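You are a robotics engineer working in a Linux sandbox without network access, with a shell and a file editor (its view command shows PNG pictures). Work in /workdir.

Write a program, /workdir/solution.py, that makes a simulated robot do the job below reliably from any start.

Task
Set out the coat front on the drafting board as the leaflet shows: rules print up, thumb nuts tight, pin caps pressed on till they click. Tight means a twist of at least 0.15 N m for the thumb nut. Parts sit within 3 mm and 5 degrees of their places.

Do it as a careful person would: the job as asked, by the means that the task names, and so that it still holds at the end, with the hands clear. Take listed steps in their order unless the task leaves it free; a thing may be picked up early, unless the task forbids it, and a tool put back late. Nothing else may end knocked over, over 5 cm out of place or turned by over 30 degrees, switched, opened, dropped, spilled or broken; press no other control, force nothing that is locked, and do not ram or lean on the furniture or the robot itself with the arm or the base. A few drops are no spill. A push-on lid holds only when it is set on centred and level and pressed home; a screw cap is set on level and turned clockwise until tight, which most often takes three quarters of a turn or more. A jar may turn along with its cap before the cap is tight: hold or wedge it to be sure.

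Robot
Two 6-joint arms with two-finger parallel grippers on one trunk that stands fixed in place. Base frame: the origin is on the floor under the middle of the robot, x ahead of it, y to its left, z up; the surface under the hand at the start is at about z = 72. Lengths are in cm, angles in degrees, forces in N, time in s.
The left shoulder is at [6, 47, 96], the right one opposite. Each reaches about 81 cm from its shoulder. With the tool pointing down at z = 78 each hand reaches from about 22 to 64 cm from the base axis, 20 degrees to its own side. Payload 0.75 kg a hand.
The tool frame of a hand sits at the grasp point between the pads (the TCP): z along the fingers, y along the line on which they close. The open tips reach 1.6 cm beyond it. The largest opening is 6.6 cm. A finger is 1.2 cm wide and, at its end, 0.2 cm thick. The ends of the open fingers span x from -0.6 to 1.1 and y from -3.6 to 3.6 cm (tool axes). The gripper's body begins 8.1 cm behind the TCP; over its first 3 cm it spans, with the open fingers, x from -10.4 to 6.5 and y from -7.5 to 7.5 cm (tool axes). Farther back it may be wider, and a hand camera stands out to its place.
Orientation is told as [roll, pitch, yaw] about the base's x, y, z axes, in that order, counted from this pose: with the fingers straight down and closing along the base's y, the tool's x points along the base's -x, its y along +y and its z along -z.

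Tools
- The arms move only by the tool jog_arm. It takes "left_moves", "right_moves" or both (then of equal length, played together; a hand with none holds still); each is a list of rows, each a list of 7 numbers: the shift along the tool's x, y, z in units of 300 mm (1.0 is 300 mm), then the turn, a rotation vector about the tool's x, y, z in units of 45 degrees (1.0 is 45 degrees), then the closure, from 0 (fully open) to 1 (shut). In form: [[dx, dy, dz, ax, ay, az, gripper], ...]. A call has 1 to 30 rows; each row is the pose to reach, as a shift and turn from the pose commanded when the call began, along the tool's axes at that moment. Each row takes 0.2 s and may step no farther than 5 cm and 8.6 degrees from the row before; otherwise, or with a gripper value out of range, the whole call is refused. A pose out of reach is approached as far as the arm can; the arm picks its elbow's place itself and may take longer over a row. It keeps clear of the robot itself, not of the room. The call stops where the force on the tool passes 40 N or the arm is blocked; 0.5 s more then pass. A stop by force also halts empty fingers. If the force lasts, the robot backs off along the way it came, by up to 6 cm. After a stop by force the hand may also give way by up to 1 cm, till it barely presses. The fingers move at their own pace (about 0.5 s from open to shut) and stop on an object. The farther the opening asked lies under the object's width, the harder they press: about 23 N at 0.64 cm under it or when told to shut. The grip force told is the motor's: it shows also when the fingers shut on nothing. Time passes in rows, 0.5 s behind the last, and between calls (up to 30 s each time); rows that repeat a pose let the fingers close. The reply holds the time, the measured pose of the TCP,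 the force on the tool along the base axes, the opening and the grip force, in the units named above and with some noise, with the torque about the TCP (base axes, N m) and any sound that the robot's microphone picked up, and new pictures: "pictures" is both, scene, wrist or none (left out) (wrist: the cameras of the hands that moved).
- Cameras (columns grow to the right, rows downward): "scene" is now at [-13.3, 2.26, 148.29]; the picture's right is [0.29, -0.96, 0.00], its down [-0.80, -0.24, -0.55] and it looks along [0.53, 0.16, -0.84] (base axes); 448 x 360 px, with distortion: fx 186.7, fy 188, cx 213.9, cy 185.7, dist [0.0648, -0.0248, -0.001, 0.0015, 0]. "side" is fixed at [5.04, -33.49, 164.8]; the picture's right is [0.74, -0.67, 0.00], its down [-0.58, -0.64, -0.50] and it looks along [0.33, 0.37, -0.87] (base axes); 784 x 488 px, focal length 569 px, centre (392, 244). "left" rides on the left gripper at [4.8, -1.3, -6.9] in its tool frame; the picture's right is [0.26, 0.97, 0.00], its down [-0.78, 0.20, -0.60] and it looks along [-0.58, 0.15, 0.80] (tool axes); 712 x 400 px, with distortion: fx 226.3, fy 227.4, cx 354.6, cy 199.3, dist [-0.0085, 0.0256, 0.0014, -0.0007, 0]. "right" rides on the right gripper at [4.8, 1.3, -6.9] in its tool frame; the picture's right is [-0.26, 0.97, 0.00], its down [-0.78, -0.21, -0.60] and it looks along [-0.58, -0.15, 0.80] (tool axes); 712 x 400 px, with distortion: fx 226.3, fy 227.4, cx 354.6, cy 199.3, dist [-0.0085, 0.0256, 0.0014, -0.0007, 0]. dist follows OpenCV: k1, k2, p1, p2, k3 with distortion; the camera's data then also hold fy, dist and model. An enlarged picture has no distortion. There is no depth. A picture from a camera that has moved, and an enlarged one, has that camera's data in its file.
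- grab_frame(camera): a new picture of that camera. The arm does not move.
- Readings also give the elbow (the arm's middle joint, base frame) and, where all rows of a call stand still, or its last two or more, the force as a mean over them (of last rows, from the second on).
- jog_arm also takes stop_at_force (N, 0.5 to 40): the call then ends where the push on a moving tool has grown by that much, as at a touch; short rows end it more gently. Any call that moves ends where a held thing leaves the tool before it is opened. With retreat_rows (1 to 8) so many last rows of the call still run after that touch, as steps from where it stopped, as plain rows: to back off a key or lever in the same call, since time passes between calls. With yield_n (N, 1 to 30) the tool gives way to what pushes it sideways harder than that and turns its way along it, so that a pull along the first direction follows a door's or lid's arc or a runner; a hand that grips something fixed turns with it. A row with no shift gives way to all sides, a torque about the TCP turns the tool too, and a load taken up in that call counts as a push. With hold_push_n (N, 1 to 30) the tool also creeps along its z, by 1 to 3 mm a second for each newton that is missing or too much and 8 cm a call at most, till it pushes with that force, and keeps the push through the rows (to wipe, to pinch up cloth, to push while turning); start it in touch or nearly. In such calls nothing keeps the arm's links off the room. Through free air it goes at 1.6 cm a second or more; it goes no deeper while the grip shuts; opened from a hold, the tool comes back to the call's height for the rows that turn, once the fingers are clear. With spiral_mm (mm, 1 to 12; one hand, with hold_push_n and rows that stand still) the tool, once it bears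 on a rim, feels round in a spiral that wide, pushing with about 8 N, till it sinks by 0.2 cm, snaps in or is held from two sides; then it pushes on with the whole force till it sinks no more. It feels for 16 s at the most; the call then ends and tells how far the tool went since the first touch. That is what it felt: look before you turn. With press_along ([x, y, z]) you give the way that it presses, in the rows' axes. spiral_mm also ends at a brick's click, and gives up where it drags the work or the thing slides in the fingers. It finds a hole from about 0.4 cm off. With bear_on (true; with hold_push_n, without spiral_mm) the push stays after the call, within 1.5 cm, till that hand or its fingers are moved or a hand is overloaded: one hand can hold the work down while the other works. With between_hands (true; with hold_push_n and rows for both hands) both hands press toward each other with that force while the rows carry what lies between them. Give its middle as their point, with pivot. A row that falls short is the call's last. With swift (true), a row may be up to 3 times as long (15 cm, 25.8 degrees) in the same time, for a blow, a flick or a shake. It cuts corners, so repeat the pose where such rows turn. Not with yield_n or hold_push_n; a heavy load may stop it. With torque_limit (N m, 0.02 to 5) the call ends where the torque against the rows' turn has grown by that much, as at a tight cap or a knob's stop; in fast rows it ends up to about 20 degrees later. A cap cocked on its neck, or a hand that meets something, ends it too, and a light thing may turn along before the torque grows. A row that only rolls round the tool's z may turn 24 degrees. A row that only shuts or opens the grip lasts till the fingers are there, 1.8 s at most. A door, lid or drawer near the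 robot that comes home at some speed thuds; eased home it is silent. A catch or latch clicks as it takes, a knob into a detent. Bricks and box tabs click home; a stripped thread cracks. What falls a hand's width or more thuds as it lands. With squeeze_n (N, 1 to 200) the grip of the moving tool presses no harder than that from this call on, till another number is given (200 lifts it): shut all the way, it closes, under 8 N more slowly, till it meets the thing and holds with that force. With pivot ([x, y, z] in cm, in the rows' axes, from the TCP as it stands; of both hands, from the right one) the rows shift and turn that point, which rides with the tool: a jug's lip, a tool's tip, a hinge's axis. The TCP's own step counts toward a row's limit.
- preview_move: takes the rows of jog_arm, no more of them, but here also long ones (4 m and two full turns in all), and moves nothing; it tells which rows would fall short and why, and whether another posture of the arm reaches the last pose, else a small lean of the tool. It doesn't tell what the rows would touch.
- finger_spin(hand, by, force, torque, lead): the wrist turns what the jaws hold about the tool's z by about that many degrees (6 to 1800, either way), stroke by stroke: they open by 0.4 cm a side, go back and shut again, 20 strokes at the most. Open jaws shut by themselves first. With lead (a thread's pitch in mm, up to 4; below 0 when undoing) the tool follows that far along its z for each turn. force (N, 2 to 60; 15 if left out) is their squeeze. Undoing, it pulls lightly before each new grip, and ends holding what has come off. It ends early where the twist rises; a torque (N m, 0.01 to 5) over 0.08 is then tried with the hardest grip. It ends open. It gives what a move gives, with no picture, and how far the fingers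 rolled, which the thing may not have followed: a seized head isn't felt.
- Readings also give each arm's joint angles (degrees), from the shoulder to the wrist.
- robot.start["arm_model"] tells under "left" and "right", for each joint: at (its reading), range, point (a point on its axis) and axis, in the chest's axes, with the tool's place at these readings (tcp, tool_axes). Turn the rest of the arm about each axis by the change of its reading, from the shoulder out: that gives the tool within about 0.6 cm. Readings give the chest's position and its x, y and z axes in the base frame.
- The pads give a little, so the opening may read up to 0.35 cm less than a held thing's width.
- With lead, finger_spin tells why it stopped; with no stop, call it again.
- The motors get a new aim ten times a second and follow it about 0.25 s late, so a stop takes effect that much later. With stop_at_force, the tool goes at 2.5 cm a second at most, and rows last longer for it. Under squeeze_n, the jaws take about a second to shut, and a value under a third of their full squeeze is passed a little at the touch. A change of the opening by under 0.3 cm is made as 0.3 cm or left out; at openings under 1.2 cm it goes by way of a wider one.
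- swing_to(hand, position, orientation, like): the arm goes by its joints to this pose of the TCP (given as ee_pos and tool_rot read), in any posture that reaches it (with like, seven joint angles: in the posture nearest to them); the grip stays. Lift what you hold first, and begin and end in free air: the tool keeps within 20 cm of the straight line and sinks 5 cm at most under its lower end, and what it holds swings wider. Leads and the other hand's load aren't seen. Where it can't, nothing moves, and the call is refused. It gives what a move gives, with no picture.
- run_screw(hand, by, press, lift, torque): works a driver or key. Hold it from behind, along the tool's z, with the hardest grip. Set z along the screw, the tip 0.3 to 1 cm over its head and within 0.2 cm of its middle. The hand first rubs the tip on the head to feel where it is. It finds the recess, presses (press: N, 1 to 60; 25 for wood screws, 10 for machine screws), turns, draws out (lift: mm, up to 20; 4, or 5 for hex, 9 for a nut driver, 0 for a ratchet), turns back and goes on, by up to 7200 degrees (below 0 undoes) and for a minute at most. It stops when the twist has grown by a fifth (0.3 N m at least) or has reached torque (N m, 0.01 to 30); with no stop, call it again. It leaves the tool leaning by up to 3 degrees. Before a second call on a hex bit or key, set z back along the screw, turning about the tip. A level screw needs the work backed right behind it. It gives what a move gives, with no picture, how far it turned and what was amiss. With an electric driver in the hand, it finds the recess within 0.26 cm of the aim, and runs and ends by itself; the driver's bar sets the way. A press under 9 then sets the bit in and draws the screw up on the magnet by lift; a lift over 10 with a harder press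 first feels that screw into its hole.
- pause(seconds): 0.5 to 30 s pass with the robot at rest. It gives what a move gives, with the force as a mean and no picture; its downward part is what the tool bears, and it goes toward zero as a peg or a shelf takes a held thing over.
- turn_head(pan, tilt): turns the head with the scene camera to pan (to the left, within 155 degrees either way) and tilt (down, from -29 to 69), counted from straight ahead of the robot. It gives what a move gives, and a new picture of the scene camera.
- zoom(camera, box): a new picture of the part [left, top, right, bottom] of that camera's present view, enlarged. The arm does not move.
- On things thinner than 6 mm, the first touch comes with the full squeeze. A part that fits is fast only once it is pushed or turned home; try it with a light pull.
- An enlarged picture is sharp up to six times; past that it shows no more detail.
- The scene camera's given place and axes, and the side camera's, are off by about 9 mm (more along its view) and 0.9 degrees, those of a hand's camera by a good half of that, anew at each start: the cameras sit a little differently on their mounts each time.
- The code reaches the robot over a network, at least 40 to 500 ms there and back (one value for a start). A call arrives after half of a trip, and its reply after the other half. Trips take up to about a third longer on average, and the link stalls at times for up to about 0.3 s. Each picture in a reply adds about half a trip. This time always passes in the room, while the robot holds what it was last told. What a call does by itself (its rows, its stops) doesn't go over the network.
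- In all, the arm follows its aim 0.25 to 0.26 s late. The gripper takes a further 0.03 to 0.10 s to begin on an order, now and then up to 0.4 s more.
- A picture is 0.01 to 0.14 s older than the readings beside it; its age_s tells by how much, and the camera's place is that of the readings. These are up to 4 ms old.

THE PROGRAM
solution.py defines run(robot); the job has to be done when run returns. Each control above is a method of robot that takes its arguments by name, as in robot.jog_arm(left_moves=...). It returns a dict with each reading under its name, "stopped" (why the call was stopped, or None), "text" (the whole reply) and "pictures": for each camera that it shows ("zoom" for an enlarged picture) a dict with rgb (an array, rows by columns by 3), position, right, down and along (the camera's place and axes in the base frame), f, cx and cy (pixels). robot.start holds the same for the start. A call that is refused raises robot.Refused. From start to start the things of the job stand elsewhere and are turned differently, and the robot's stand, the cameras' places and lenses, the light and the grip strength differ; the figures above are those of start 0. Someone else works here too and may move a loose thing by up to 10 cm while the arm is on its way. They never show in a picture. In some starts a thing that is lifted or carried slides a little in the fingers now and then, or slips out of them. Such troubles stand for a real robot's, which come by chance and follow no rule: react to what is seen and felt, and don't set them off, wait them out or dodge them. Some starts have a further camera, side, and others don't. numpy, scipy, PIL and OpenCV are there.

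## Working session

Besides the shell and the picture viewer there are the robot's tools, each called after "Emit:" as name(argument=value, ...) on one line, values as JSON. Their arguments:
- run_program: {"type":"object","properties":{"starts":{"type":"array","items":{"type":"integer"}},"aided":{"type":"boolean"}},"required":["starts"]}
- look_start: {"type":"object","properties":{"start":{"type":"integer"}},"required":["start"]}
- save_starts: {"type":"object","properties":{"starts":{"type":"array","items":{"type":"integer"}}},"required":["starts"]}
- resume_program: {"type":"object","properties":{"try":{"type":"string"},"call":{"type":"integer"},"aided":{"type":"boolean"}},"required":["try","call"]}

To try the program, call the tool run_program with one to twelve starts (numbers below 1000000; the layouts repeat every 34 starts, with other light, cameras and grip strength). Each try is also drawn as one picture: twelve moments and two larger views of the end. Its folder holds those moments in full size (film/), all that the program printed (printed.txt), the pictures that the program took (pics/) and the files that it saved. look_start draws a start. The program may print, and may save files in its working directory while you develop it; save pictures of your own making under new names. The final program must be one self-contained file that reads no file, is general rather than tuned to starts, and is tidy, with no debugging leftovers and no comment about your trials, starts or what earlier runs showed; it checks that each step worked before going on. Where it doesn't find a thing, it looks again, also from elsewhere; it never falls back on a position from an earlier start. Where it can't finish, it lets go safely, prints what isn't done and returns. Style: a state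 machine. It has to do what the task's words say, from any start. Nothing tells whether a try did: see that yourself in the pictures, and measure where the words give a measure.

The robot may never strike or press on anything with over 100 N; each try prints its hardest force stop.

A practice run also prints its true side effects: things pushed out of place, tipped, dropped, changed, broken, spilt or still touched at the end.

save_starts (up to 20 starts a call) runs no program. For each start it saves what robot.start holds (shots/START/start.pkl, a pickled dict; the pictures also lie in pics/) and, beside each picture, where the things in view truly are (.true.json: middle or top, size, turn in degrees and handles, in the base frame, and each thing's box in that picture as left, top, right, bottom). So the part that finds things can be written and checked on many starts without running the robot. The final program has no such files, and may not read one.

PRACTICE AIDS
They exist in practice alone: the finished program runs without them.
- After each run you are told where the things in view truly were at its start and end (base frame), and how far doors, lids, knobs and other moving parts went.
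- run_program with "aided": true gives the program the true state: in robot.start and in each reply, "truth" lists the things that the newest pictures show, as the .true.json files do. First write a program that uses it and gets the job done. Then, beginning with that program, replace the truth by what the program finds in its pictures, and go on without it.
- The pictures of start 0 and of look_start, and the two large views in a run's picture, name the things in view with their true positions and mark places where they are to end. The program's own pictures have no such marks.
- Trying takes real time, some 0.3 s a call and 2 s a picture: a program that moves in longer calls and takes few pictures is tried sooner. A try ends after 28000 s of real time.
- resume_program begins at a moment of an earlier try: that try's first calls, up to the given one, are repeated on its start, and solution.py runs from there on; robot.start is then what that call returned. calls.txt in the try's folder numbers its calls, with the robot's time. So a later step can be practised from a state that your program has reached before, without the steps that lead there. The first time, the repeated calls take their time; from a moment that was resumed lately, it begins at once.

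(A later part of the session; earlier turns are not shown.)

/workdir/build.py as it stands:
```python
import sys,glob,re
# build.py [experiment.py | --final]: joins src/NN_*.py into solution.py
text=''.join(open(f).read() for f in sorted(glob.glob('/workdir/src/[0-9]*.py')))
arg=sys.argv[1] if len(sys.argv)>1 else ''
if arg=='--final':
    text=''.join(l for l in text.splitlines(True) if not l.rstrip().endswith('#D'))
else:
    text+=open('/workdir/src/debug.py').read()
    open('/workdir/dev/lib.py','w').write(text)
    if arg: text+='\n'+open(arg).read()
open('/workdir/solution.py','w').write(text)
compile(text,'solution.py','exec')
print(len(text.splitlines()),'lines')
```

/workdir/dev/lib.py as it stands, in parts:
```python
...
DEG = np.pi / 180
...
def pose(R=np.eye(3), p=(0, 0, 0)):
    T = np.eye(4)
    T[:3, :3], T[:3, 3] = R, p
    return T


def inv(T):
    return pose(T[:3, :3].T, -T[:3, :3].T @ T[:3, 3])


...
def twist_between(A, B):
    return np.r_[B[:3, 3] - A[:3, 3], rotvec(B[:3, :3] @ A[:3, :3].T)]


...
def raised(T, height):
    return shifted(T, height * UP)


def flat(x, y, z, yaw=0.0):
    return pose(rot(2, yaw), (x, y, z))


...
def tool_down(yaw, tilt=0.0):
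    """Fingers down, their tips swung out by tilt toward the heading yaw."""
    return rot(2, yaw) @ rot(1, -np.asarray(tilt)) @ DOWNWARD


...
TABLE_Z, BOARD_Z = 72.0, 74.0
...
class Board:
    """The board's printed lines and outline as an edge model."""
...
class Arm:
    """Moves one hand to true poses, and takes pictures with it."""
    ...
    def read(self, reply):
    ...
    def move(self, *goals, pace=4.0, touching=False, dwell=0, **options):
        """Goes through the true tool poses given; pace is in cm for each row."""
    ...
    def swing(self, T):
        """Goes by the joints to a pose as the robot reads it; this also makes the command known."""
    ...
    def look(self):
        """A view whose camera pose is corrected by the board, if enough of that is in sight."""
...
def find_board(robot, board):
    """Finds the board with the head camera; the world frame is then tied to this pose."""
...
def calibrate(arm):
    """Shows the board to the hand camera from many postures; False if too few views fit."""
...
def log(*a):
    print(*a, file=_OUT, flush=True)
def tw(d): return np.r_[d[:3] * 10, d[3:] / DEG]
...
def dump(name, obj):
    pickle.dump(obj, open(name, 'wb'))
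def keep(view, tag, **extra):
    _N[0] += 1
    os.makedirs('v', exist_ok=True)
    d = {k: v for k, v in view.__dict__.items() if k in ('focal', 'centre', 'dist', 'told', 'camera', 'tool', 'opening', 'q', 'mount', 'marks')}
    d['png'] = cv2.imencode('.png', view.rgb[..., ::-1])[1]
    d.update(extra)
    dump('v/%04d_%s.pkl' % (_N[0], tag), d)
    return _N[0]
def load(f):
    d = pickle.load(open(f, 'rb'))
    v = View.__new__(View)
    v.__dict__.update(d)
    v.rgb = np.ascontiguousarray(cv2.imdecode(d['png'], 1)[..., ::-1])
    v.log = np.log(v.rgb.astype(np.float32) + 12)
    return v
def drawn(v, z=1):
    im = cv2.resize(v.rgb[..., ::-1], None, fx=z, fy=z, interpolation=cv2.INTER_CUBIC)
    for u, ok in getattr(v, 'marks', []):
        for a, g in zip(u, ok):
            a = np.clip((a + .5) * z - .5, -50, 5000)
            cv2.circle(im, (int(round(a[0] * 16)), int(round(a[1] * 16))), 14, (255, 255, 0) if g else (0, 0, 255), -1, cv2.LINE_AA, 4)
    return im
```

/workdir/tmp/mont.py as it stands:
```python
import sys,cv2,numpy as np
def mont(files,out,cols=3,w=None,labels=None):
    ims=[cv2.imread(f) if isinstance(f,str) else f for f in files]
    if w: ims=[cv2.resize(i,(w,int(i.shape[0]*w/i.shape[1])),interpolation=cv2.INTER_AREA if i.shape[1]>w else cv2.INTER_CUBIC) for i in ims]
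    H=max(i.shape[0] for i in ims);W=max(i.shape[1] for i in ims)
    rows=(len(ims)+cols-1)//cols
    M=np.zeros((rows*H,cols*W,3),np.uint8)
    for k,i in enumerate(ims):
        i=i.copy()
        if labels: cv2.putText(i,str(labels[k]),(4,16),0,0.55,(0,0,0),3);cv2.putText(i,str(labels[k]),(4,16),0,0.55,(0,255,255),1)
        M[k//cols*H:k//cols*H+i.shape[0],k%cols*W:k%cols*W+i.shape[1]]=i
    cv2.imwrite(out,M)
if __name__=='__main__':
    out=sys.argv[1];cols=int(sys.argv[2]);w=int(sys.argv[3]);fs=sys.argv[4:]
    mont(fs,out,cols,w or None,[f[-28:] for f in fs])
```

```bash
cd /workdir; d=$(ls -d runs/* | tail -1); echo $d; cut -c1-250 $d/out.txt
```

```text
runs/012_start7
board 553 547 [40.05 22.31 73.37] -90.58564743892948
2 right cal 5 404 381 [ 13.52 -14.4   -6.01  -0.41   2.13  -1.62] [ 61.85  51.94  52.36  -2.55  57.45 -44.18] 12.8
3 right cal 0 409 387 [-2.12 -0.88  0.71  0.26  0.68  0.22] [ 60.19  35.07  77.04 -10.22  29.02   6.53] 16.4
4 right cal 0 281 270 [-3.68  0.54  1.98  0.35 -0.02  0.15] [42.07 20.39 84.65 14.63 66.72  5.64] 19.9
5 right cal 0 237 237 [ 0.26 -1.23 -0.09 -0.15  0.04 -0.03] [ 53.62   9.04 105.39   4.36  48.96  50.55] 23.3
6 right cal 0 294 293 [-0.15 -0.34 -0.23 -0.04 -0.08  0.04] [ 72.22  10.65  96.91 -31.57  55.46  37.95] 26.6
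7 right cal 0 286 286 [ 0.31  0.47  0.08  0.05 -0.03 -0.04] [ 67.66  23.99  75.21 -12.37  72.95  73.03] 29.9
8 right cal 0 361 356 [ 0.56 -0.03  0.29  0.06 -0.12 -0.05] [ 77.17  39.78  55.65 -29.61  78.9   76.4 ] 31.9
9 right cal 0 259 258 [-0.09 -0.22  0.11 -0.04  0.04  0.02] [61.07 32.04 53.08  4.72 92.02 29.25] 36.0
10 right cal 0 533 505 [-0.21 -0.4   0.12 -0.08  0.02  0.04] [ 37.78  32.61  61.79  30.42  84.8  -53.52] 40.8
11 right cal 0 446 434 [-0.13 -0.07 -0.09 -0.03  0.01  0.12] [ 57.89  23.12  76.36 -10.4   64.91 -67.89] 44.7
12 right cal 0 441 426 [ 0.66 -0.88  0.55  0.01 -0.04 -0.05] [  44.09   19.4    92.66   35.6    64.07 -122.35] 49.1
13 right cal 0 424 388 [-0.21  0.29  0.12  0.01  0.06 -0.01] [ 56.65  38.52  79.39  38.82  27.28 -71.31] 53.0
14 right cal 0 503 497 [ 0.02  0.08 -0.    0.06 -0.11  0.06] [  51.89   32.64   53.37   -5.29   79.82 -149.66] 59.1
15 right cal 0 449 449 [ 0.6  -0.21 -0.19  0.03 -0.06 -0.08] [ 61.54   9.16 109.27 -14.61  43.69 -93.44] 63.3
right x [ 0.34 -0.27 -0.12 -2.01 -0.61 -0.4 ] [ 3.75  0.27 -1.83 -0.66 -0.04 -0.11] [-10.09  10.41  -0.44  -0.12   0.27   0.22] 
 [[ 0.   -0.08  0.41 -0.14 -0.01  0.07]
 [ 0.   -1.12 -0.66 -0.64 -0.11  0.  ]
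 [ 0.27  0.67  0.39  0.07  0.11  0.22]]
16 land [ 0.13 -2.07 -1.29 -0.17  0.31  0.12] fit 44 43 [-0.83 -0.58  1.59  0.2   0.06  0.12] 69.8
17 land [ 0.17 -1.28  0.54 -0.09 -0.03 -0.01] fit 35 35 [-0.2  -0.46  0.97  0.21  0.06  0.06] 71.9
18 land [-0.61 -1.32  1.23  0.07 -0.18 -0.15] fit 10 10 [-0.52 -1.12  0.87  0.11 -0.05  0.06] 74.6
19 land [ 1.14  0.53  1.47 -0.14  0.03 -0.07] fit 0 0 [0. 0. 0. 0. 0. 0.] 76.9
20 land [1.56 0.05 0.84 0.14 0.04 0.04] fit 0 0 [0. 0. 0. 0. 0. 0.] 78.9
21 land [-0.05  1.21 -0.5  -0.3  -0.33  0.25] fit 0 0 [0. 0. 0. 0. 0. 0.] 81.7
22 land [-0.59  1.39 -0.28  0.19 -0.17 -0.47] fit 12 12 [-0.01 -0.93  1.51  0.58  0.05  0.02] 88.2
23 land [-1.68  1.59 -1.82  0.03  0.14  0.17] fit 0 0 [0. 0. 0. 0. 0. 0.] 94.7
24 left cal 0 320 311 [ -8.32 -12.17   5.43  -0.3    2.54  -2.04] [-17.89  22.11 107.78 -27.89  57.83 160.94] 110.6
25 left cal 0 393 348 [ 2.08 -2.02  3.31  0.35 -0.39  0.11] [ 13.04   2.71 115.02 -40.63  83.45 145.24] 114.1
26 left cal 0 487 479 [-2.36  3.1  -5.23  0.29 -0.03  0.4 ] [-13.   -20.22 127.71   4.71  61.5  166.16] 118.3
27 left cal 0 540 459 [ 1.66  0.84  1.65 -0.13 -0.53  0.33] [ -4.17 -22.47 154.65 -57.24  37.44  72.61] 124.6
28 left cal 0 488 465 [ 0.07 -1.65  1.21 -0.25 -0.05 -0.1 ] [-30.19 -39.08 141.7    3.34  48.55  23.31] 129.7
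29 left cal 0 462 460 [ 1.93 -0.45  0.78 -0.14  0.15  0.03] [ -1.7   -4.67 107.24 -13.32  84.08  24.65] 133.1
30 left cal 0 371 361 [ 0.76 -0.5  -0.44 -0.06  0.01 -0.02] [-26.05  12.83 123.14 -28.93  36.58  42.29] 137.2
31 left cal 0 446 440 [ 0.11  0.11 -0.07 -0.09 -0.2  -0.08] [-55.64  -1.09  99.92   9.82  89.26  56.77] 142.0
32 left cal 0 411 409 [ 0.88 -0.31 -0.02 -0.13  0.02 -0.01] [-44.63  36.98  75.08  -3.25  92.39 -68.94] 147.5
33 left cal 0 445 443 [ 0.03  0.28 -0.3  -0.    0.03 -0.01] [-41.77   5.15 121.01 -16.43  40.65 -82.79] 150.9
34 left cal 0 491 481 [ 0.24 -0.14 -0.34 -0.05 -0.01  0.06] [ -67.32   -9.66  136.95   53.64   40.66 -113.62] 155.7
35 left cal 0 459 455 [ 0.58 -0.49  0.11 -0.03  0.18 -0.01] [-46.24  39.28  55.47  16.79 102.79 106.85] 166.8
36 left cal 0 363 347 [ 0.56  0.17  0.54  0.03  0.15 -0.03] [   4.87    1.72  120.59  -20.51   61.69 -147.9 ] 179.2
37 left cal 0 516 447 [-0.27  0.19  0.58  0.19 -0.09  0.05] [ 27.44 -34.22 141.75 -42.53  76.7  105.78] 189.7
left x [-0.05  0.01  0.59 -0.3  -2.92 -0.79] [-0.19 -6.93 -4.9   0.45  0.12  0.05] [-11.9    7.88   0.54  -0.03  -0.22  -0.04] 
 [[ 0.08  0.3  -0.33 -0.14  0.08  0.21]
 [ 0.   -1.31 -0.16 -0.37 -0.33  0.  ]
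 [ 0.32  0.51  0.38  0.07  0.06  0.23]]
38 land [-1.3   0.52 -2.25 -0.37  0.58 -0.17] fit 229 226 [ 0.21  0.27  0.39  0.16  0.1  -0.02] 196.0
39 land [-1.02  1.21  1.33  0.03  0.37 -0.22] fit 166 166 [ 0.21  0.22  0.61  0.22 -0.02  0.06] 197.8
40 land [-1.3  -0.26  1.    0.14 -0.09 -0.02] fit 53 53 [ 0.19 -0.07 -0.5   0.21 -0.02  0.06] 199.9
41 land [ 2.17  0.04  0.98  0.08 -0.14  0.08] fit 22 22 [ 0.05  0.32  0.72 -0.06 -0.04  0.07] 201.7
42 land [-1.69 -2.16 -0.32 -0.04 -0.09 -0.22] fit 261 258 [ 0.2  -0.26 -0.38 -0.08 -0.05 -0.04] 205.0
43 land [-0.46  0.99 -2.86  0.32  0.21 -0.19] fit 277 244 [ 0.12 -0.4  -0.41 -0.08  0.01 -0.03] 211.5
  small 0 [-0.58  1.42 -1.83  0.13  0.09 -0.32]
  small 0 [-0.43  0.9  -1.1   0.19  0.03  0.23]
  small 0 [ 1.94 -0.23  1.15 -0.08 -0.42 -0.12]
  small 1 [ 0.17 -1.04  1.08  0.12 -0.02  0.43]
  small 1 [-0.79  0.12  0.34 -0.12  0.04  0.03]
  small 1 [ 0.14 -0.43  0.39  0.02  0.22  0.08]
  small 2 [ 0.01 -0.46 -0.29  0.02 -0.07 -0.11]
  small 2 [-0.34  0.54 -0.11  0.21 -0.06 -0.16]
  small 2 [ 1.48  0.64  1.01 -0.18 -0.37  0.09]
  small 3 [-0.21  1.04 -1.85 -0.05  0.27  0.18]
  small 3 [-0.24 -0.51 -1.45  0.02  0.22  0.23]
  small 3 [ 0.44 -0.17 -1.15  0.09 -0.05 -0.03]
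  small 4 [ 0.49  0.78  0.31  0.17  0.12 -0.03]
  small 4 [ 0.01 -0.31  0.1   0.01 -0.07 -0.07]
  small 4 [-0.06  0.39 -0.21 -0.26  0.26  0.27]
  small 5 [ 0.02 -0.02  0.56 -0.16  0.14  0.24]
  small 5 [-1.12  0.6  -0.21  0.27  0.09 -0.02]
  small 5 [-0.08 -0.01 -0.52  0.07 -0.04 -0.02]
  small 6 [-0.57 -1.33 -1.29 -0.23  0.16 -0.2 ]
  small 6 [ 0.27  0.14 -0.83 -0.06  0.27  0.29]
  small 6 [ 0.21 -0.21  0.68  0.13 -0.11 -0.07]
  small 7 [ 0.4   0.74  0.1   0.04 -0.33  0.12]
  small 7 [ 1.15  0.47 -0.21 -0.28 -0.12  0.42]
  small 7 [ 0.59  0.75  1.02  0.16 -0.13  0.06]
  small 8 [ 0.67  1.01  0.79 -0.14  0.19  0.32]
  small 8 [ 0.03  0.31  0.8  -0.22  0.05 -0.03]
  small 8 [-0.47 -0.48  0.62 -0.03  0.17 -0.13]
  small 9 [-0.38 -0.66 -0.27 -0.11  0.01 -0.08]
  small 9 [-0.57 -0.   -0.35 -0.03  0.06 -0.18]
  small 9 [0.07 0.29 0.13 0.01 0.08 0.12]
  small 10 [-0.16  1.62 -0.9   0.2  -0.35  0.03]
  small 10 [-0.7   0.44 -0.11 -0.06  0.21  0.08]
  small 10 [ 1.37 -0.31  0.28  0.2  -0.02  0.07]
  small 11 [ 0.65  0.38 -0.02 -0.15  0.22  0.6 ]
  small 11 [-0.89  0.26 -0.4   0.   -0.09 -0.29]
  small 11 [-0.79 -1.14 -0.34 -0.2   0.49  0.05]
```

```bash
cd /workdir; OFFLINE=1 python3 - <<'E'
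import sys; sys.path[:0]=['dev','tmp']
from lib import *
from mont import mont
import glob
for d in ('012_start0','012_start7'):
    M=pickle.load(open(f'runs/{d}/moves.pkl','rb'))
    for nm in ('right','left'):
        m=[x for x in M if x[0]==nm]
        big=np.array([(x[3]-x[2])/DEG for x in m[3:] if np.abs(x[1]-x[2]).max()>3*DEG]);print(d,nm,'big',big.std(0),len(big))
        sm=[x for x in m if np.abs(x[1]-x[2]).max()<3*DEG]
        if sm: print('  small',np.array([(x[3]-x[2])/DEG for x in sm]).std(0))
for x in sm[:24]: print('want',(x[2]-x[1])/DEG,'got',(x[3]-x[1])/DEG,'lead',(x[4]-x[3])/DEG)
fs=sorted(glob.glob('runs/012_start0/v/*survey*'))
mont([drawn(load(f)) for f in fs[:8]+fs[8::2]][:12],'tmp/m1.png',3,600)
E
```

```text
012_start0 right big [0.18 0.25 0.35 0.31 0.23 0.29] 20
012_start0 left big [0.2  0.22 0.23 0.4  0.23 0.41] 25
  small [0.12 0.11 0.14 0.67 0.17 0.7 ]
012_start7 right big [0.14 0.19 0.24 0.21 0.24 0.32] 20
012_start7 left big [0.19 0.25 0.2  0.59 0.23 0.71] 27
  small [0.09 0.12 0.14 0.81 0.18 0.86]
want [-0.26 -0.62  0.04  0.17 -0.33 -0.7 ] got [-0.06 -0.43  0.19 -0.57 -0.21  0.53] lead [-0.47 -1.53 -0.25  0.76 -0.33 -1.33]
want [-0.2  -0.19 -0.15  0.74 -0.12 -1.23] got [-0.25 -0.13 -0.    0.89 -0.39 -1.54] lead [-0.29 -1.48 -0.93  0.21  0.02 -0.31]
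want [ 0.05 -0.06 -0.15 -0.15  0.28  0.31] got [ 0.15 -0.09 -0.3  -0.55  0.16  1.01] lead [ 0.23 -1.41 -0.69  0.32 -0.06 -0.59]
want [ 0.31  0.15  0.13 -1.44  0.33  2.06] got [ 0.3   0.02  0.32 -1.99  0.37  2.52] lead [ 0.42 -0.17 -0.23  0.05  0.01  0.18]
want [ 0.    0.13 -0.19  0.55 -0.04 -0.47] got [-0.01  0.12 -0.39  1.77  0.15 -1.87] lead [ 0.43 -0.23 -0.6  -1.09 -0.16  1.22]
want [ 0.06 -0.08  0.05  0.17  0.04 -0.25] got [ 0.04 -0.14  0.11  0.83 -0.02 -0.69] lead [ 0.46 -1.31 -0.08 -1.03  0.06  0.78]
want [ 0.02  0.06 -0.06 -0.66  0.06  0.44] got [ 0.2  -0.06  0.04 -2.13 -0.08  2.07] lead [ 0.27 -0.11 -0.82  0.67  0.16 -0.64]
want [-0.18 -0.25 -0.09  0.98 -0.07 -0.89] got [-0.28  0.02 -0.19  0.97 -0.13 -1.22] lead [-0.12 -1.58 -0.69  0.26  0.03 -0.09]
want [ 0.1  -0.27  0.11  0.01  0.06  0.33] got [ 0.08 -0.03  0.   -0.2  -0.07  0.61] lead [ 0.5  -1.66  0.03  0.47  0.16 -0.15]
want [-0.13  0.05  0.13 -1.47 -0.18  1.34] got [-0.18  0.05  0.11 -1.48 -0.22  1.41] lead [-0.16 -0.35 -0.01 -0.48  0.05  0.49]
want [ 0.05 -0.    0.02  0.01  0.04 -0.06] got [ 0.21  0.03  0.08 -0.77  0.25  0.44] lead [ 0.29 -0.38 -0.07  0.31 -0.16 -0.43]
want [-0.04  0.08 -0.01  0.08 -0.1   0.2 ] got [-0.16 -0.02  0.11  1.27 -0.15 -1.  ] lead [-0.16 -0.2  -0.16 -1.4  -0.07  1.62]
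want [ 0.11  0.11 -0.12 -1.19  0.05  1.2 ] got [ 0.07  0.18 -0.12 -1.24 -0.05  1.27] lead [ 0.46 -0.34 -0.72 -0.83  0.03  0.84]
want [ 0.04 -0.3   0.09  1.61 -0.15 -1.61] got [ 0.12 -0.13 -0.03  1.67 -0.04 -1.98] lead [ 0.38 -1.75  0.11 -0.07 -0.26  0.04]
want [-0.08 -0.17  0.11 -0.06 -0.11  0.37] got [-0.15 -0.27  0.04  0.94 -0.15 -0.56] lead [-0.11 -1.56  0.12 -1.31 -0.15  1.37]
want [ 1.89  0.99 -1.08 -2.59  2.49  2.85] got [ 1.89  0.9  -0.86 -3.33  2.09  3.65] lead [ 0.48 -0.35 -0.83 -0.    0.29  0.03]
want [-0.    0.09 -0.21  0.74  0.4  -0.79] got [ 0.15  0.16 -0.11 -0.96  0.16  0.63] lead [ 0.33 -0.47 -0.81  1.58  0.3  -1.56]
want [-0.15 -0.07 -0.1   1.7   0.24 -1.43] got [-0.11 -0.27 -0.1   2.74  0.18 -2.39] lead [-0.2  -1.43 -0.75 -0.45  0.22  0.24]
want [-0.24  0.12  0.   -0.28 -0.22  0.49] got [-0.07 -0.    0.09 -0.85  0.02  1.12] lead [-0.43 -0.29 -0.12  0.23 -0.12 -0.08]
want [-0.16  0.13 -0.08  0.57 -0.24 -0.63] got [-0.19  0.05 -0.17  1.3   0.03 -1.36] lead [-0.31 -0.29 -0.67 -0.45 -0.25  0.34]
want [-1.75 -0.75  1.27  1.1  -1.85 -1.27] got [-1.81 -0.68  1.28  0.39 -1.84 -0.59] lead [-0.26 -1.59 -0.02  0.69 -0.12 -0.77]
want [ 0.06 -0.07 -0.01  0.71 -0.01 -0.69] got [ 0.08 -0.04  0.05  0.31  0.1  -0.14] lead [ 0.32 -1.58 -0.07  0.66 -0.23 -0.91]
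want [-0.02 -0.03 -0.06  0.4  -0.11 -0.55] got [ 0.01 -0.07 -0.07  0.78 -0.07 -1.03] lead [ 0.28 -1.53 -0.71  0.03 -0.15 -0.09]
want [-0.01  0.04 -0.37  0.86  0.52 -1.09] got [ 0.05 -0.01 -0.26  0.75  0.67 -1.1 ] lead [ 0.26 -0.31 -0.98  0.71  0.05 -0.8 ]
```

View /workdir/tmp/m1.png

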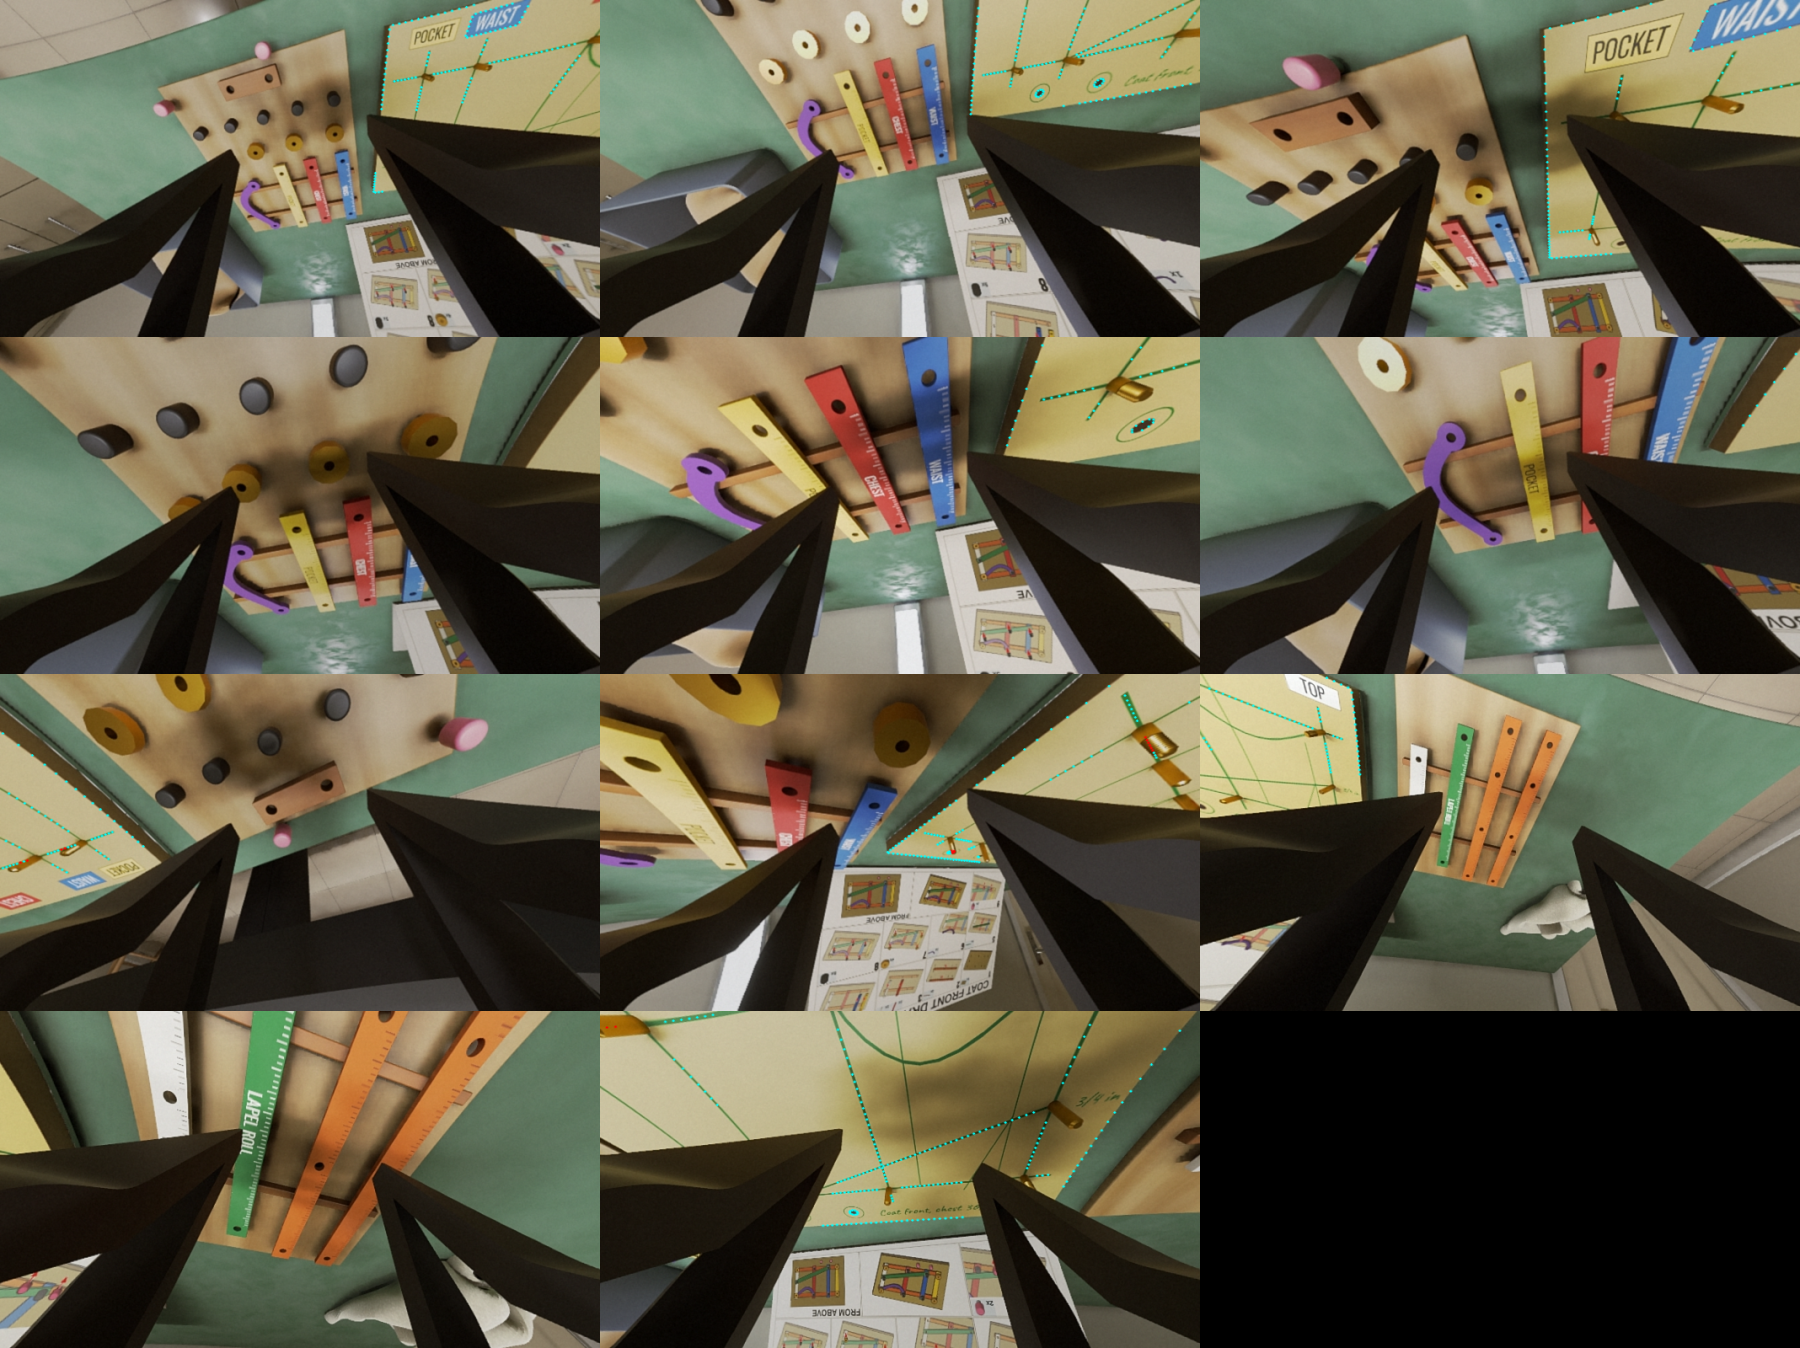

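```bash
cd /workdir; cat > dev/x_survey.py <<'E'
def true_things(robot, board):
    st = robot.start['truth'] + robot.grab_frame(camera='scene')['truth']
    seen = {}
    for t in st: seen[(t['name'], tuple(np.round(t['centre'])))] = t
    b = [t for t in seen.values() if t['name'] == 'drafting board'][0]
    E = board.T @ inv(flat(*b['centre'][:2], BOARD_Z, b['yaw'] * DEG))
    return [(t['name'], E @ flat(*t['centre'], t['yaw'] * DEG), t['tilt']) for t in seen.values()]

def run(robot):
    board = Board()
    arms = {n: Arm(robot, n, board) for n in ('left', 'right')}
    L, R = arms['left'], arms['right']
    park = {a.name: pose(tool_down(0), (30, 50 * a.side, 100)) for a in arms.values()}
    for a in arms.values(): a.swing(park[a.name])
    assert find_board(robot, board)
    things = true_things(robot, board)
    at = {n: T[:3, 3] for n, T, _ in things}
    for a in (R, L):
        a.read(robot.pause(seconds=.5))
        calibrate(a)
        bx = board.T[0, 3]
        if a is R:
            cx, cy = at['chest line rule'][:2]
            spots = [(cx - 19, cy - 2, 92, 0, 0), (cx - 4, cy - 3, 92, 0, 0), (cx - 11, cy - 4, 80, 0, 0), (cx - 2, cy + 3, 81, 0, 15), (cx - 1, cy - 9, 83, 0, 0)]
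            spots += [(T[0, 3] + 2, T[1, 3], 80, yaw, 0) for n, T, _ in things if n == 'button peg' for yaw in (10, 100)]
        else:
            cx, cy = at['lapel rule'][:2]
            spots = [(cx - 3, cy + 2, 94, 0, 0), (cx, cy + 8, 81, 0, 0), (cx, cy - 3, 81, 0, 0), (bx - 3, 20, 82, -30, 0)]
        for x, y, z, yaw, tilt in spots:
            G = pose(tool_down(yaw * DEG, tilt * DEG), (max(x, 29), y, z))
            a.move(G, pictures='wrist')
            v = a.look()
            n = keep(v, 'survey_' + a.name, things=things, board=board.T)
            log(n, 'fit', v.board_fit.seen, v.board_fit.agreeing, tw(twist_between(board.T, v.board_fit.T)), a.reply['time'])
        a.move(raised(a.tool, 8), park[a.name])
    dump('moves.pkl', _MOVES); dump('cal.pkl', (board.T, things, {n: a.calibration.__dict__ for n, a in arms.items()}))
E
python3 build.py dev/x_survey.py
```

```text
782 lines
```

Emit:
run_program(starts=[2,3,4,8,19,21,28,11], aided=true)

```text
start 2: the program ran to its end; ended at 191 s after 53 calls; force stops 0; side effects: none; picture: runs/013_start2/film.png
truly, at the start (base frame, cm): drafting board middle [43.7, 12.3, 74.2], turned -6.0 degrees; long drafting rule middle [43.2, 51.2, 73.8], turned -4.0 degrees; long drafting rule middle [42.8, 46.0, 73.8], turned -4.0 degrees; top line rule middle [42.0, 35.6, 73.8], turned -4.0 degrees; chest line rule middle [50.7, -15.0, 73.8], turned -2.0 degrees; waist line rule middle [50.9, -10.1, 73.8], turned -2.0 degrees; pocket line rule middle [50.5, -20.0, 73.8], turned -2.0 degrees; lapel rule middle [42.4, 40.8, 73.8], turned -4.0 degrees; armhole template middle [50.8, -27.1, 73.8], turned -2.0 degrees; button peg middle [33.6, -21.7, 73.6], turned -79.0 degrees; button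 peg middle [29.3, -25.7, 74.3], turned -88.0 degrees; thumb nut middle [39.4, -10.1, 73.5], turned 88.0 degrees; thumb nut middle [39.2, -16.1, 73.5], turned 88.0 degrees; thumb nut middle [38.9, -22.1, 73.5], turned 88.0 degrees; thumb nut middle [38.7, -28.1, 73.5], turned 88.0 degrees; pin cap middle [34.7, -9.4, 73.6], turned 88.0 degrees
truly, at the end (base frame, cm): drafting board middle [43.7, 12.3, 74.2], turned -6.0 degrees; long drafting rule middle [43.2, 51.2, 73.8], turned -4.0 degrees; long drafting rule middle [42.8, 46.0, 73.8], turned -4.0 degrees; top line rule middle [42.0, 35.6, 73.8], turned -4.0 degrees; chest line rule middle [50.7, -15.0, 73.8], turned -2.0 degrees; waist line rule middle [50.9, -10.1, 73.8], turned -2.0 degrees; pocket line rule middle [50.5, -20.0, 73.8], turned -2.0 degrees; lapel rule middle [42.4, 40.8, 73.8], turned -4.0 degrees; armhole template middle [50.8, -27.1, 73.8], turned -2.0 degrees; button peg middle [33.6, -21.7, 73.6], turned -79.0 degrees; button peg middle [29.3, -25.7, 74.3], turned -88.0 degrees; thumb nut middle [39.4, -10.1, 73.5], turned 88.0 degrees; thumb nut middle [39.2, -16.1, 73.5], turned 88.0 degrees; thumb nut middle [38.9, -22.1, 73.5], turned 88.0 degrees; thumb nut middle [38.7, -28.1, 73.5], turned 88.0 degrees; pin cap middle [34.7, -9.4, 73.6], turned 88.0 degrees

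start 3: the program ran to its end; ended at 202 s after 57 calls; force stops 0; side effects: none; picture: runs/013_start3/film.png
truly, at the start (base frame, cm): drafting board middle [45.5, 16.7, 74.2], turned -96.0 degrees; long drafting rule middle [44.8, 56.5, 73.8], turned -3.0 degrees; long drafting rule middle [44.6, 51.3, 73.8], turned -3.0 degrees; top line rule middle [44.1, 40.9, 73.8], turned -3.0 degrees; chest line rule middle [51.0, -11.0, 73.8], turned 0.0 degrees; waist line rule middle [51.0, -6.0, 73.8], turned 0.0 degrees; pocket line rule middle [51.0, -16.0, 73.8], turned 0.0 degrees; lapel rule middle [44.3, 46.1, 73.8], turned -3.0 degrees; armhole template middle [51.6, -23.1, 73.8], turned 0.0 degrees; button peg middle [27.5, -7.4, 73.5], turned 131.0 degrees; button peg middle [29.8, -33.7, 73.5], turned -63.0 degrees; thumb nut middle [39.5, -6.5, 73.5], turned 90.0 degrees; thumb nut middle [39.5, -12.5, 73.5], turned 90.0 degrees; thumb nut middle [39.5, -18.5, 73.5], turned 90.0 degrees; thumb nut middle [39.5, -24.5, 73.5], turned 90.0 degrees; pin cap middle [34.8, -5.9, 73.6], turned 90.0 degrees
truly, at the end (base frame, cm): drafting board middle [45.5, 16.7, 74.2], turned -96.0 degrees; long drafting rule middle [44.8, 56.5, 73.8], turned -3.0 degrees; long drafting rule middle [44.6, 51.3, 73.8], turned -3.0 degrees; top line rule middle [44.1, 40.9, 73.8], turned -3.0 degrees; chest line rule middle [51.0, -11.0, 73.8], turned 0.0 degrees; waist line rule middle [51.0, -6.0, 73.8], turned 0.0 degrees; pocket line rule middle [51.0, -16.0, 73.8], turned 0.0 degrees; lapel rule middle [44.3, 46.1, 73.8], turned -3.0 degrees; armhole template middle [51.6, -23.1, 73.8], turned 0.0 degrees; button peg middle [27.5, -7.4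, 73.5], turned 131.0 degrees; button peg middle [29.8, -33.7, 73.5], turned -63.0 degrees; thumb nut middle [39.5, -6.5, 73.5], turned 90.0 degrees; thumb nut middle [39.5, -12.5, 73.5], turned 90.0 degrees; thumb nut middle [39.5, -18.5, 73.5], turned 90.0 degrees; thumb nut middle [39.5, -24.5, 73.5], turned 90.0 degrees; pin cap middle [34.8, -5.9, 73.6], turned 90.0 degrees

start 4: the program ran to its end; ended at 189 s after 55 calls; force stops 0; side effects: none; picture: runs/013_start4/film.png
truly, at the start (base frame, cm): drafting board middle [55.8, 11.7, 74.2], turned 84.0 degrees; long drafting rule middle [55.3, 51.9, 73.8], turned -3.0 degrees; long drafting rule middle [55.0, 46.7, 73.8], turned -3.0 degrees; top line rule middle [54.5, 36.3, 73.8], turned -3.0 degrees; chest line rule middle [61.0, -16.0, 73.8], turned 0.0 degrees; waist line rule middle [61.0, -11.0, 73.8], turned 0.0 degrees; pocket line rule middle [61.0, -21.0, 73.8], turned 0.0 degrees; lapel rule middle [54.7, 41.5, 73.8], turned -3.0 degrees; armhole template middle [61.6, -28.1, 73.8], turned 0.0 degrees; button peg middle [36.4, -30.7, 72.9], turned -86.0 degrees; button peg middle [40.1, -12.6, 74.3], turned -83.0 degrees; thumb nut middle [49.5, -11.5, 73.5], turned 90.0 degrees; thumb nut middle [49.5, -17.5, 73.5], turned 90.0 degrees; thumb nut middle [49.5, -23.5, 73.5], turned 90.0 degrees; thumb nut middle [49.5, -29.5, 73.5], turned 90.0 degrees; pin cap middle [44.8, -10.9, 73.6], turned 90.0 degrees
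truly, at the end (base frame, cm): drafting board middle [55.8, 11.7, 74.2], turned 84.0 degrees; long drafting rule middle [55.3, 51.9, 73.8], turned -3.0 degrees; long drafting rule middle [55.0, 46.7, 73.8], turned -3.0 degrees; top line rule middle [54.5, 36.3, 73.8], turned -3.0 degrees; chest line rule middle [61.0, -16.0, 73.8], turned 0.0 degrees; waist line rule middle [61.0, -11.0, 73.8], turned 0.0 degrees; pocket line rule middle [61.0, -21.0, 73.8], turned 0.0 degrees; lapel rule middle [54.7, 41.5, 73.8], turned -3.0 degrees; armhole template middle [61.6, -28.1, 73.8], turned 0.0 degrees; button peg middle [36.4, -30.7, 72.9], turned -86.0 degrees; button peg middle [40.1, -12.6, 74.3], turned -83.0 degrees; thumb nut middle [49.5, -11.5, 73.5], turned 90.0 degrees; thumb nut middle [49.5, -17.5, 73.5], turned 90.0 degrees; thumb nut middle [49.5, -23.5, 73.5], turned 90.0 degrees; thumb nut middle [49.5, -29.5, 73.5], turned 90.0 degrees; pin cap middle [44.8, -10.9, 73.6], turned 90.0 degrees

start 8: the program ran to its end; ended at 191 s after 54 calls; force stops 0; side effects: none; picture: runs/013_start8/film.png
truly, at the start (base frame, cm): drafting board middle [48.9, 22.7, 74.2], turned -2.0 degrees; long drafting rule middle [49.0, 56.3, 73.8], turned 0.0 degrees; long drafting rule middle [49.0, 51.1, 73.8], turned 0.0 degrees; top line rule middle [49.0, 40.7, 73.8], turned 0.0 degrees; chest line rule middle [55.3, -10.2, 73.8], turned 1.0 degrees; waist line rule middle [55.3, -5.2, 73.8], turned 1.0 degrees; pocket line rule middle [55.4, -15.2, 73.8], turned 1.0 degrees; lapel rule middle [49.0, 45.9, 73.8], turned 0.0 degrees; armhole template middle [56.1, -22.3, 73.8], turned 1.0 degrees; button peg middle [35.7, -8.4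, 74.3], turned 159.0 degrees; button peg middle [33.3, -26.2, 74.3], turned -41.0 degrees; thumb nut middle [44.1, -6.7, 73.5], turned -72.0 degrees; thumb nut middle [43.9, -11.8, 73.5], turned 91.0 degrees; thumb nut middle [43.9, -17.8, 73.5], turned 91.0 degrees; thumb nut middle [44.0, -23.8, 73.5], turned 91.0 degrees; pin cap middle [39.1, -5.3, 73.6], turned 91.0 degrees
truly, at the end (base frame, cm): drafting board middle [48.9, 22.7, 74.2], turned -2.0 degrees; long drafting rule middle [49.0, 56.3, 73.8], turned 0.0 degrees; long drafting rule middle [49.0, 51.1, 73.8], turned 0.0 degrees; top line rule middle [49.0, 40.7, 73.8], turned 0.0 degrees; chest line rule middle [55.3, -10.2, 73.8], turned 1.0 degrees; waist line rule middle [55.3, -5.2, 73.8], turned 1.0 degrees; pocket line rule middle [55.4, -15.2, 73.8], turned 1.0 degrees; lapel rule middle [49.0, 45.9, 73.8], turned 0.0 degrees; armhole template middle [56.1, -22.3, 73.8], turned 1.0 degrees; button peg middle [35.7, -8.4, 74.3], turned 159.0 degrees; button peg middle [33.3, -26.2, 74.3], turned -41.0 degrees; thumb nut middle [44.1, -6.7, 73.5], turned -72.0 degrees; thumb nut middle [43.9, -11.8, 73.5], turned 91.0 degrees; thumb nut middle [43.9, -17.8, 73.5], turned 91.0 degrees; thumb nut middle [44.0, -23.8, 73.5], turned 91.0 degrees; pin cap middle [39.1, -5.3, 73.6], turned 91.0 degrees

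start 19: the program ran to its end; ended at 193 s after 54 calls; force stops 0; side effects: none; picture: runs/013_start19/film.png
truly, at the start (base frame, cm): drafting board middle [52.3, 6.2, 74.2], turned -91.0 degrees; long drafting rule middle [48.0, 46.2, 73.8], turned -1.0 degrees; long drafting rule middle [47.9, 41.0, 73.8], turned -1.0 degrees; top line rule middle [47.8, 30.6, 73.8], turned -1.0 degrees; chest line rule middle [56.0, -21.0, 73.8], turned 0.0 degrees; waist line rule middle [56.0, -16.0, 73.8], turned 0.0 degrees; pocket line rule middle [56.0, -26.0, 73.8], turned 0.0 degrees; lapel rule middle [47.9, 35.8, 73.8], turned -1.0 degrees; armhole template middle [56.6, -33.1, 73.8], turned 0.0 degrees; button peg middle [33.6, -42.2, 72.8], turned 16.0 degrees; button peg middle [35.6, -14.4, 74.3], turned -108.0 degrees; thumb nut middle [44.5, -16.5, 73.5], turned 90.0 degrees; thumb nut middle [44.5, -22.5, 73.5], turned 90.0 degrees; thumb nut middle [44.5, -28.5, 73.5], turned 90.0 degrees; thumb nut middle [44.5, -34.5, 73.5], turned 90.0 degrees; pin cap middle [39.8, -15.9, 73.6], turned 90.0 degrees
truly, at the end (base frame, cm): drafting board middle [52.3, 6.2, 74.2], turned -91.0 degrees; long drafting rule middle [48.0, 46.2, 73.8], turned -1.0 degrees; long drafting rule middle [47.9, 41.0, 73.8], turned -1.0 degrees; top line rule middle [47.8, 30.6, 73.8], turned -1.0 degrees; chest line rule middle [56.0, -21.0, 73.8], turned 0.0 degrees; waist line rule middle [56.0, -16.0, 73.8], turned 0.0 degrees; pocket line rule middle [56.0, -26.0, 73.8], turned 0.0 degrees; lapel rule middle [47.9, 35.8, 73.8], turned -1.0 degrees; armhole template middle [56.6, -33.1, 73.8], turned 0.0 degrees; button peg middle [33.6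, -42.2, 72.8], turned 16.0 degrees; button peg middle [35.6, -14.4, 74.3], turned -108.0 degrees; thumb nut middle [44.5, -16.5, 73.5], turned 90.0 degrees; thumb nut middle [44.5, -22.5, 73.5], turned 90.0 degrees; thumb nut middle [44.5, -28.5, 73.5], turned 90.0 degrees; thumb nut middle [44.5, -34.5, 73.5], turned 90.0 degrees; pin cap middle [39.8, -15.9, 73.6], turned 90.0 degrees

start 21: the program ran to its end; ended at 191 s after 54 calls; force stops 0; side effects: none; picture: runs/013_start21/film.png
truly, at the start (base frame, cm): drafting board middle [38.4, 20.3, 74.2], turned -88.0 degrees; long drafting rule middle [43.6, 60.5, 73.8], turned -5.0 degrees; long drafting rule middle [43.2, 55.3, 73.8], turned -5.0 degrees; top line rule middle [42.3, 45.0, 73.8], turned -5.0 degrees; chest line rule middle [51.0, -6.0, 73.8], turned 0.0 degrees; waist line rule middle [51.0, -1.0, 73.8], turned 0.0 degrees; pocket line rule middle [51.0, -11.0, 73.8], turned 0.0 degrees; lapel rule middle [42.7, 50.1, 73.8], turned -5.0 degrees; armhole template middle [51.6, -18.1, 73.8], turned 0.0 degrees; button peg middle [29.6, -20.4, 74.3], turned 129.0 degrees; button peg middle [27.5, -11.1, 73.1], turned 88.0 degrees; thumb nut middle [39.5, -1.5, 73.5], turned 90.0 degrees; thumb nut middle [39.5, -7.5, 73.5], turned 90.0 degrees; thumb nut middle [39.5, -13.5, 73.5], turned 90.0 degrees; thumb nut middle [40.2, -21.1, 73.5], turned -14.0 degrees; pin cap middle [34.8, -0.9, 73.6], turned 90.0 degrees
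truly, at the end (base frame, cm): drafting board middle [38.4, 20.3, 74.2], turned -88.0 degrees; long drafting rule middle [43.6, 60.5, 73.8], turned -5.0 degrees; long drafting rule middle [43.2, 55.3, 73.8], turned -5.0 degrees; top line rule middle [42.3, 45.0, 73.8], turned -5.0 degrees; chest line rule middle [51.0, -6.0, 73.8], turned 0.0 degrees; waist line rule middle [51.0, -1.0, 73.8], turned 0.0 degrees; pocket line rule middle [51.0, -11.0, 73.8], turned 0.0 degrees; lapel rule middle [42.7, 50.1, 73.8], turned -5.0 degrees; armhole template middle [51.6, -18.1, 73.8], turned 0.0 degrees; button peg middle [29.6, -20.4, 74.3], turned 129.0 degrees; button peg middle [27.5, -11.1, 73.1], turned 88.0 degrees; thumb nut middle [39.5, -1.5, 73.5], turned 90.0 degrees; thumb nut middle [39.5, -7.5, 73.5], turned 90.0 degrees; thumb nut middle [39.5, -13.5, 73.5], turned 90.0 degrees; thumb nut middle [40.2, -21.1, 73.5], turned -14.0 degrees; pin cap middle [34.8, -0.9, 73.6], turned 90.0 degrees

start 28: the program ran to its end; ended at 201 s after 54 calls; force stops 0; side effects: none; picture: runs/013_start28/film.png
truly, at the start (base frame, cm): drafting board middle [42.8, 16.5, 74.2], turned -91.0 degrees; long drafting rule middle [44.1, 56.1, 73.8], turned 7.0 degrees; long drafting rule middle [44.7, 50.9, 73.8], turned 7.0 degrees; top line rule middle [46.0, 40.6, 73.8], turned 7.0 degrees; chest line rule middle [51.0, -11.0, 73.8], turned 0.0 degrees; waist line rule middle [51.0, -6.0, 73.8], turned 0.0 degrees; pocket line rule middle [51.0, -16.0, 73.8], turned 0.0 degrees; lapel rule middle [45.4, 45.8, 73.8], turned 7.0 degrees; armhole template middle [51.6, -23.1, 73.8], turned 0.0 degrees; button peg middle [30.3, -26.6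, 74.3], turned -74.0 degrees; button peg middle [47.3, -31.4, 72.8], turned -177.0 degrees; thumb nut middle [39.5, -6.5, 73.5], turned 90.0 degrees; thumb nut middle [39.5, -12.5, 73.5], turned 90.0 degrees; thumb nut middle [40.9, -20.5, 73.5], turned 8.0 degrees; thumb nut middle [39.5, -24.5, 73.5], turned 90.0 degrees; pin cap middle [34.8, -5.9, 73.6], turned 90.0 degrees
truly, at the end (base frame, cm): drafting board middle [42.8, 16.5, 74.2], turned -91.0 degrees; long drafting rule middle [44.1, 56.1, 73.8], turned 7.0 degrees; long drafting rule middle [44.7, 50.9, 73.8], turned 7.0 degrees; top line rule middle [46.0, 40.6, 73.8], turned 7.0 degrees; chest line rule middle [51.0, -11.0, 73.8], turned 0.0 degrees; waist line rule middle [51.0, -6.0, 73.8], turned 0.0 degrees; pocket line rule middle [51.0, -16.0, 73.8], turned 0.0 degrees; lapel rule middle [45.4, 45.8, 73.8], turned 7.0 degrees; armhole template middle [51.6, -23.1, 73.8], turned 0.0 degrees; button peg middle [30.3, -26.6, 74.3], turned -74.0 degrees; button peg middle [47.3, -31.4, 72.8], turned -177.0 degrees; thumb nut middle [39.5, -6.5, 73.5], turned 90.0 degrees; thumb nut middle [39.5, -12.5, 73.5], turned 90.0 degrees; thumb nut middle [40.9, -20.5, 73.5], turned 8.0 degrees; thumb nut middle [39.5, -24.5, 73.5], turned 90.0 degrees; pin cap middle [34.8, -5.9, 73.6], turned 90.0 degrees

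start 11: the program ran to its end; ended at 194 s after 55 calls; force stops 0; side effects: none; picture: runs/013_start11/film.png
truly, at the start (base frame, cm): drafting board middle [44.1, 10.8, 74.2], turned -178.0 degrees; long drafting rule middle [43.2, 46.7, 73.8], turned -3.0 degrees; long drafting rule middle [42.9, 41.5, 73.8], turned -3.0 degrees; top line rule middle [42.4, 31.1, 73.8], turned -3.0 degrees; chest line rule middle [51.0, -21.0, 73.8], turned 0.0 degrees; waist line rule middle [51.0, -16.0, 73.8], turned 0.0 degrees; pocket line rule middle [51.0, -26.0, 73.8], turned 0.0 degrees; lapel rule middle [42.7, 36.3, 73.8], turned -3.0 degrees; armhole template middle [51.6, -33.1, 73.8], turned 0.0 degrees; button peg middle [28.7, -12.6, 73.5], turned 35.0 degrees; button peg middle [28.5, -34.0, 74.3], turned -20.0 degrees; thumb nut middle [39.5, -16.5, 73.5], turned 90.0 degrees; thumb nut middle [39.5, -22.5, 73.5], turned 90.0 degrees; thumb nut middle [39.5, -28.5, 73.5], turned 90.0 degrees; thumb nut middle [39.5, -34.5, 73.5], turned 90.0 degrees; pin cap middle [34.8, -15.9, 73.6], turned 90.0 degrees
truly, at the end (base frame, cm): drafting board middle [44.1, 10.8, 74.2], turned -178.0 degrees; long drafting rule middle [43.2, 46.7, 73.8], turned -3.0 degrees; long drafting rule middle [42.9, 41.5, 73.8], turned -3.0 degrees; top line rule middle [42.4, 31.1, 73.8], turned -3.0 degrees; chest line rule middle [51.0, -21.0, 73.8], turned 0.0 degrees; waist line rule middle [51.0, -16.0, 73.8], turned 0.0 degrees; pocket line rule middle [51.0, -26.0, 73.8], turned 0.0 degrees; lapel rule middle [42.7, 36.3, 73.8], turned -3.0 degrees; armhole template middle [51.6, -33.1, 73.8], turned 0.0 degrees; button peg middle [28.7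, -12.6, 73.5], turned 35.0 degrees; button peg middle [28.5, -34.0, 74.3], turned -20.0 degrees; thumb nut middle [39.5, -16.5, 73.5], turned 90.0 degrees; thumb nut middle [39.5, -22.5, 73.5], turned 90.0 degrees; thumb nut middle [39.5, -28.5, 73.5], turned 90.0 degrees; thumb nut middle [39.5, -34.5, 73.5], turned 90.0 degrees; pin cap middle [34.8, -15.9, 73.6], turned 90.0 degrees
```

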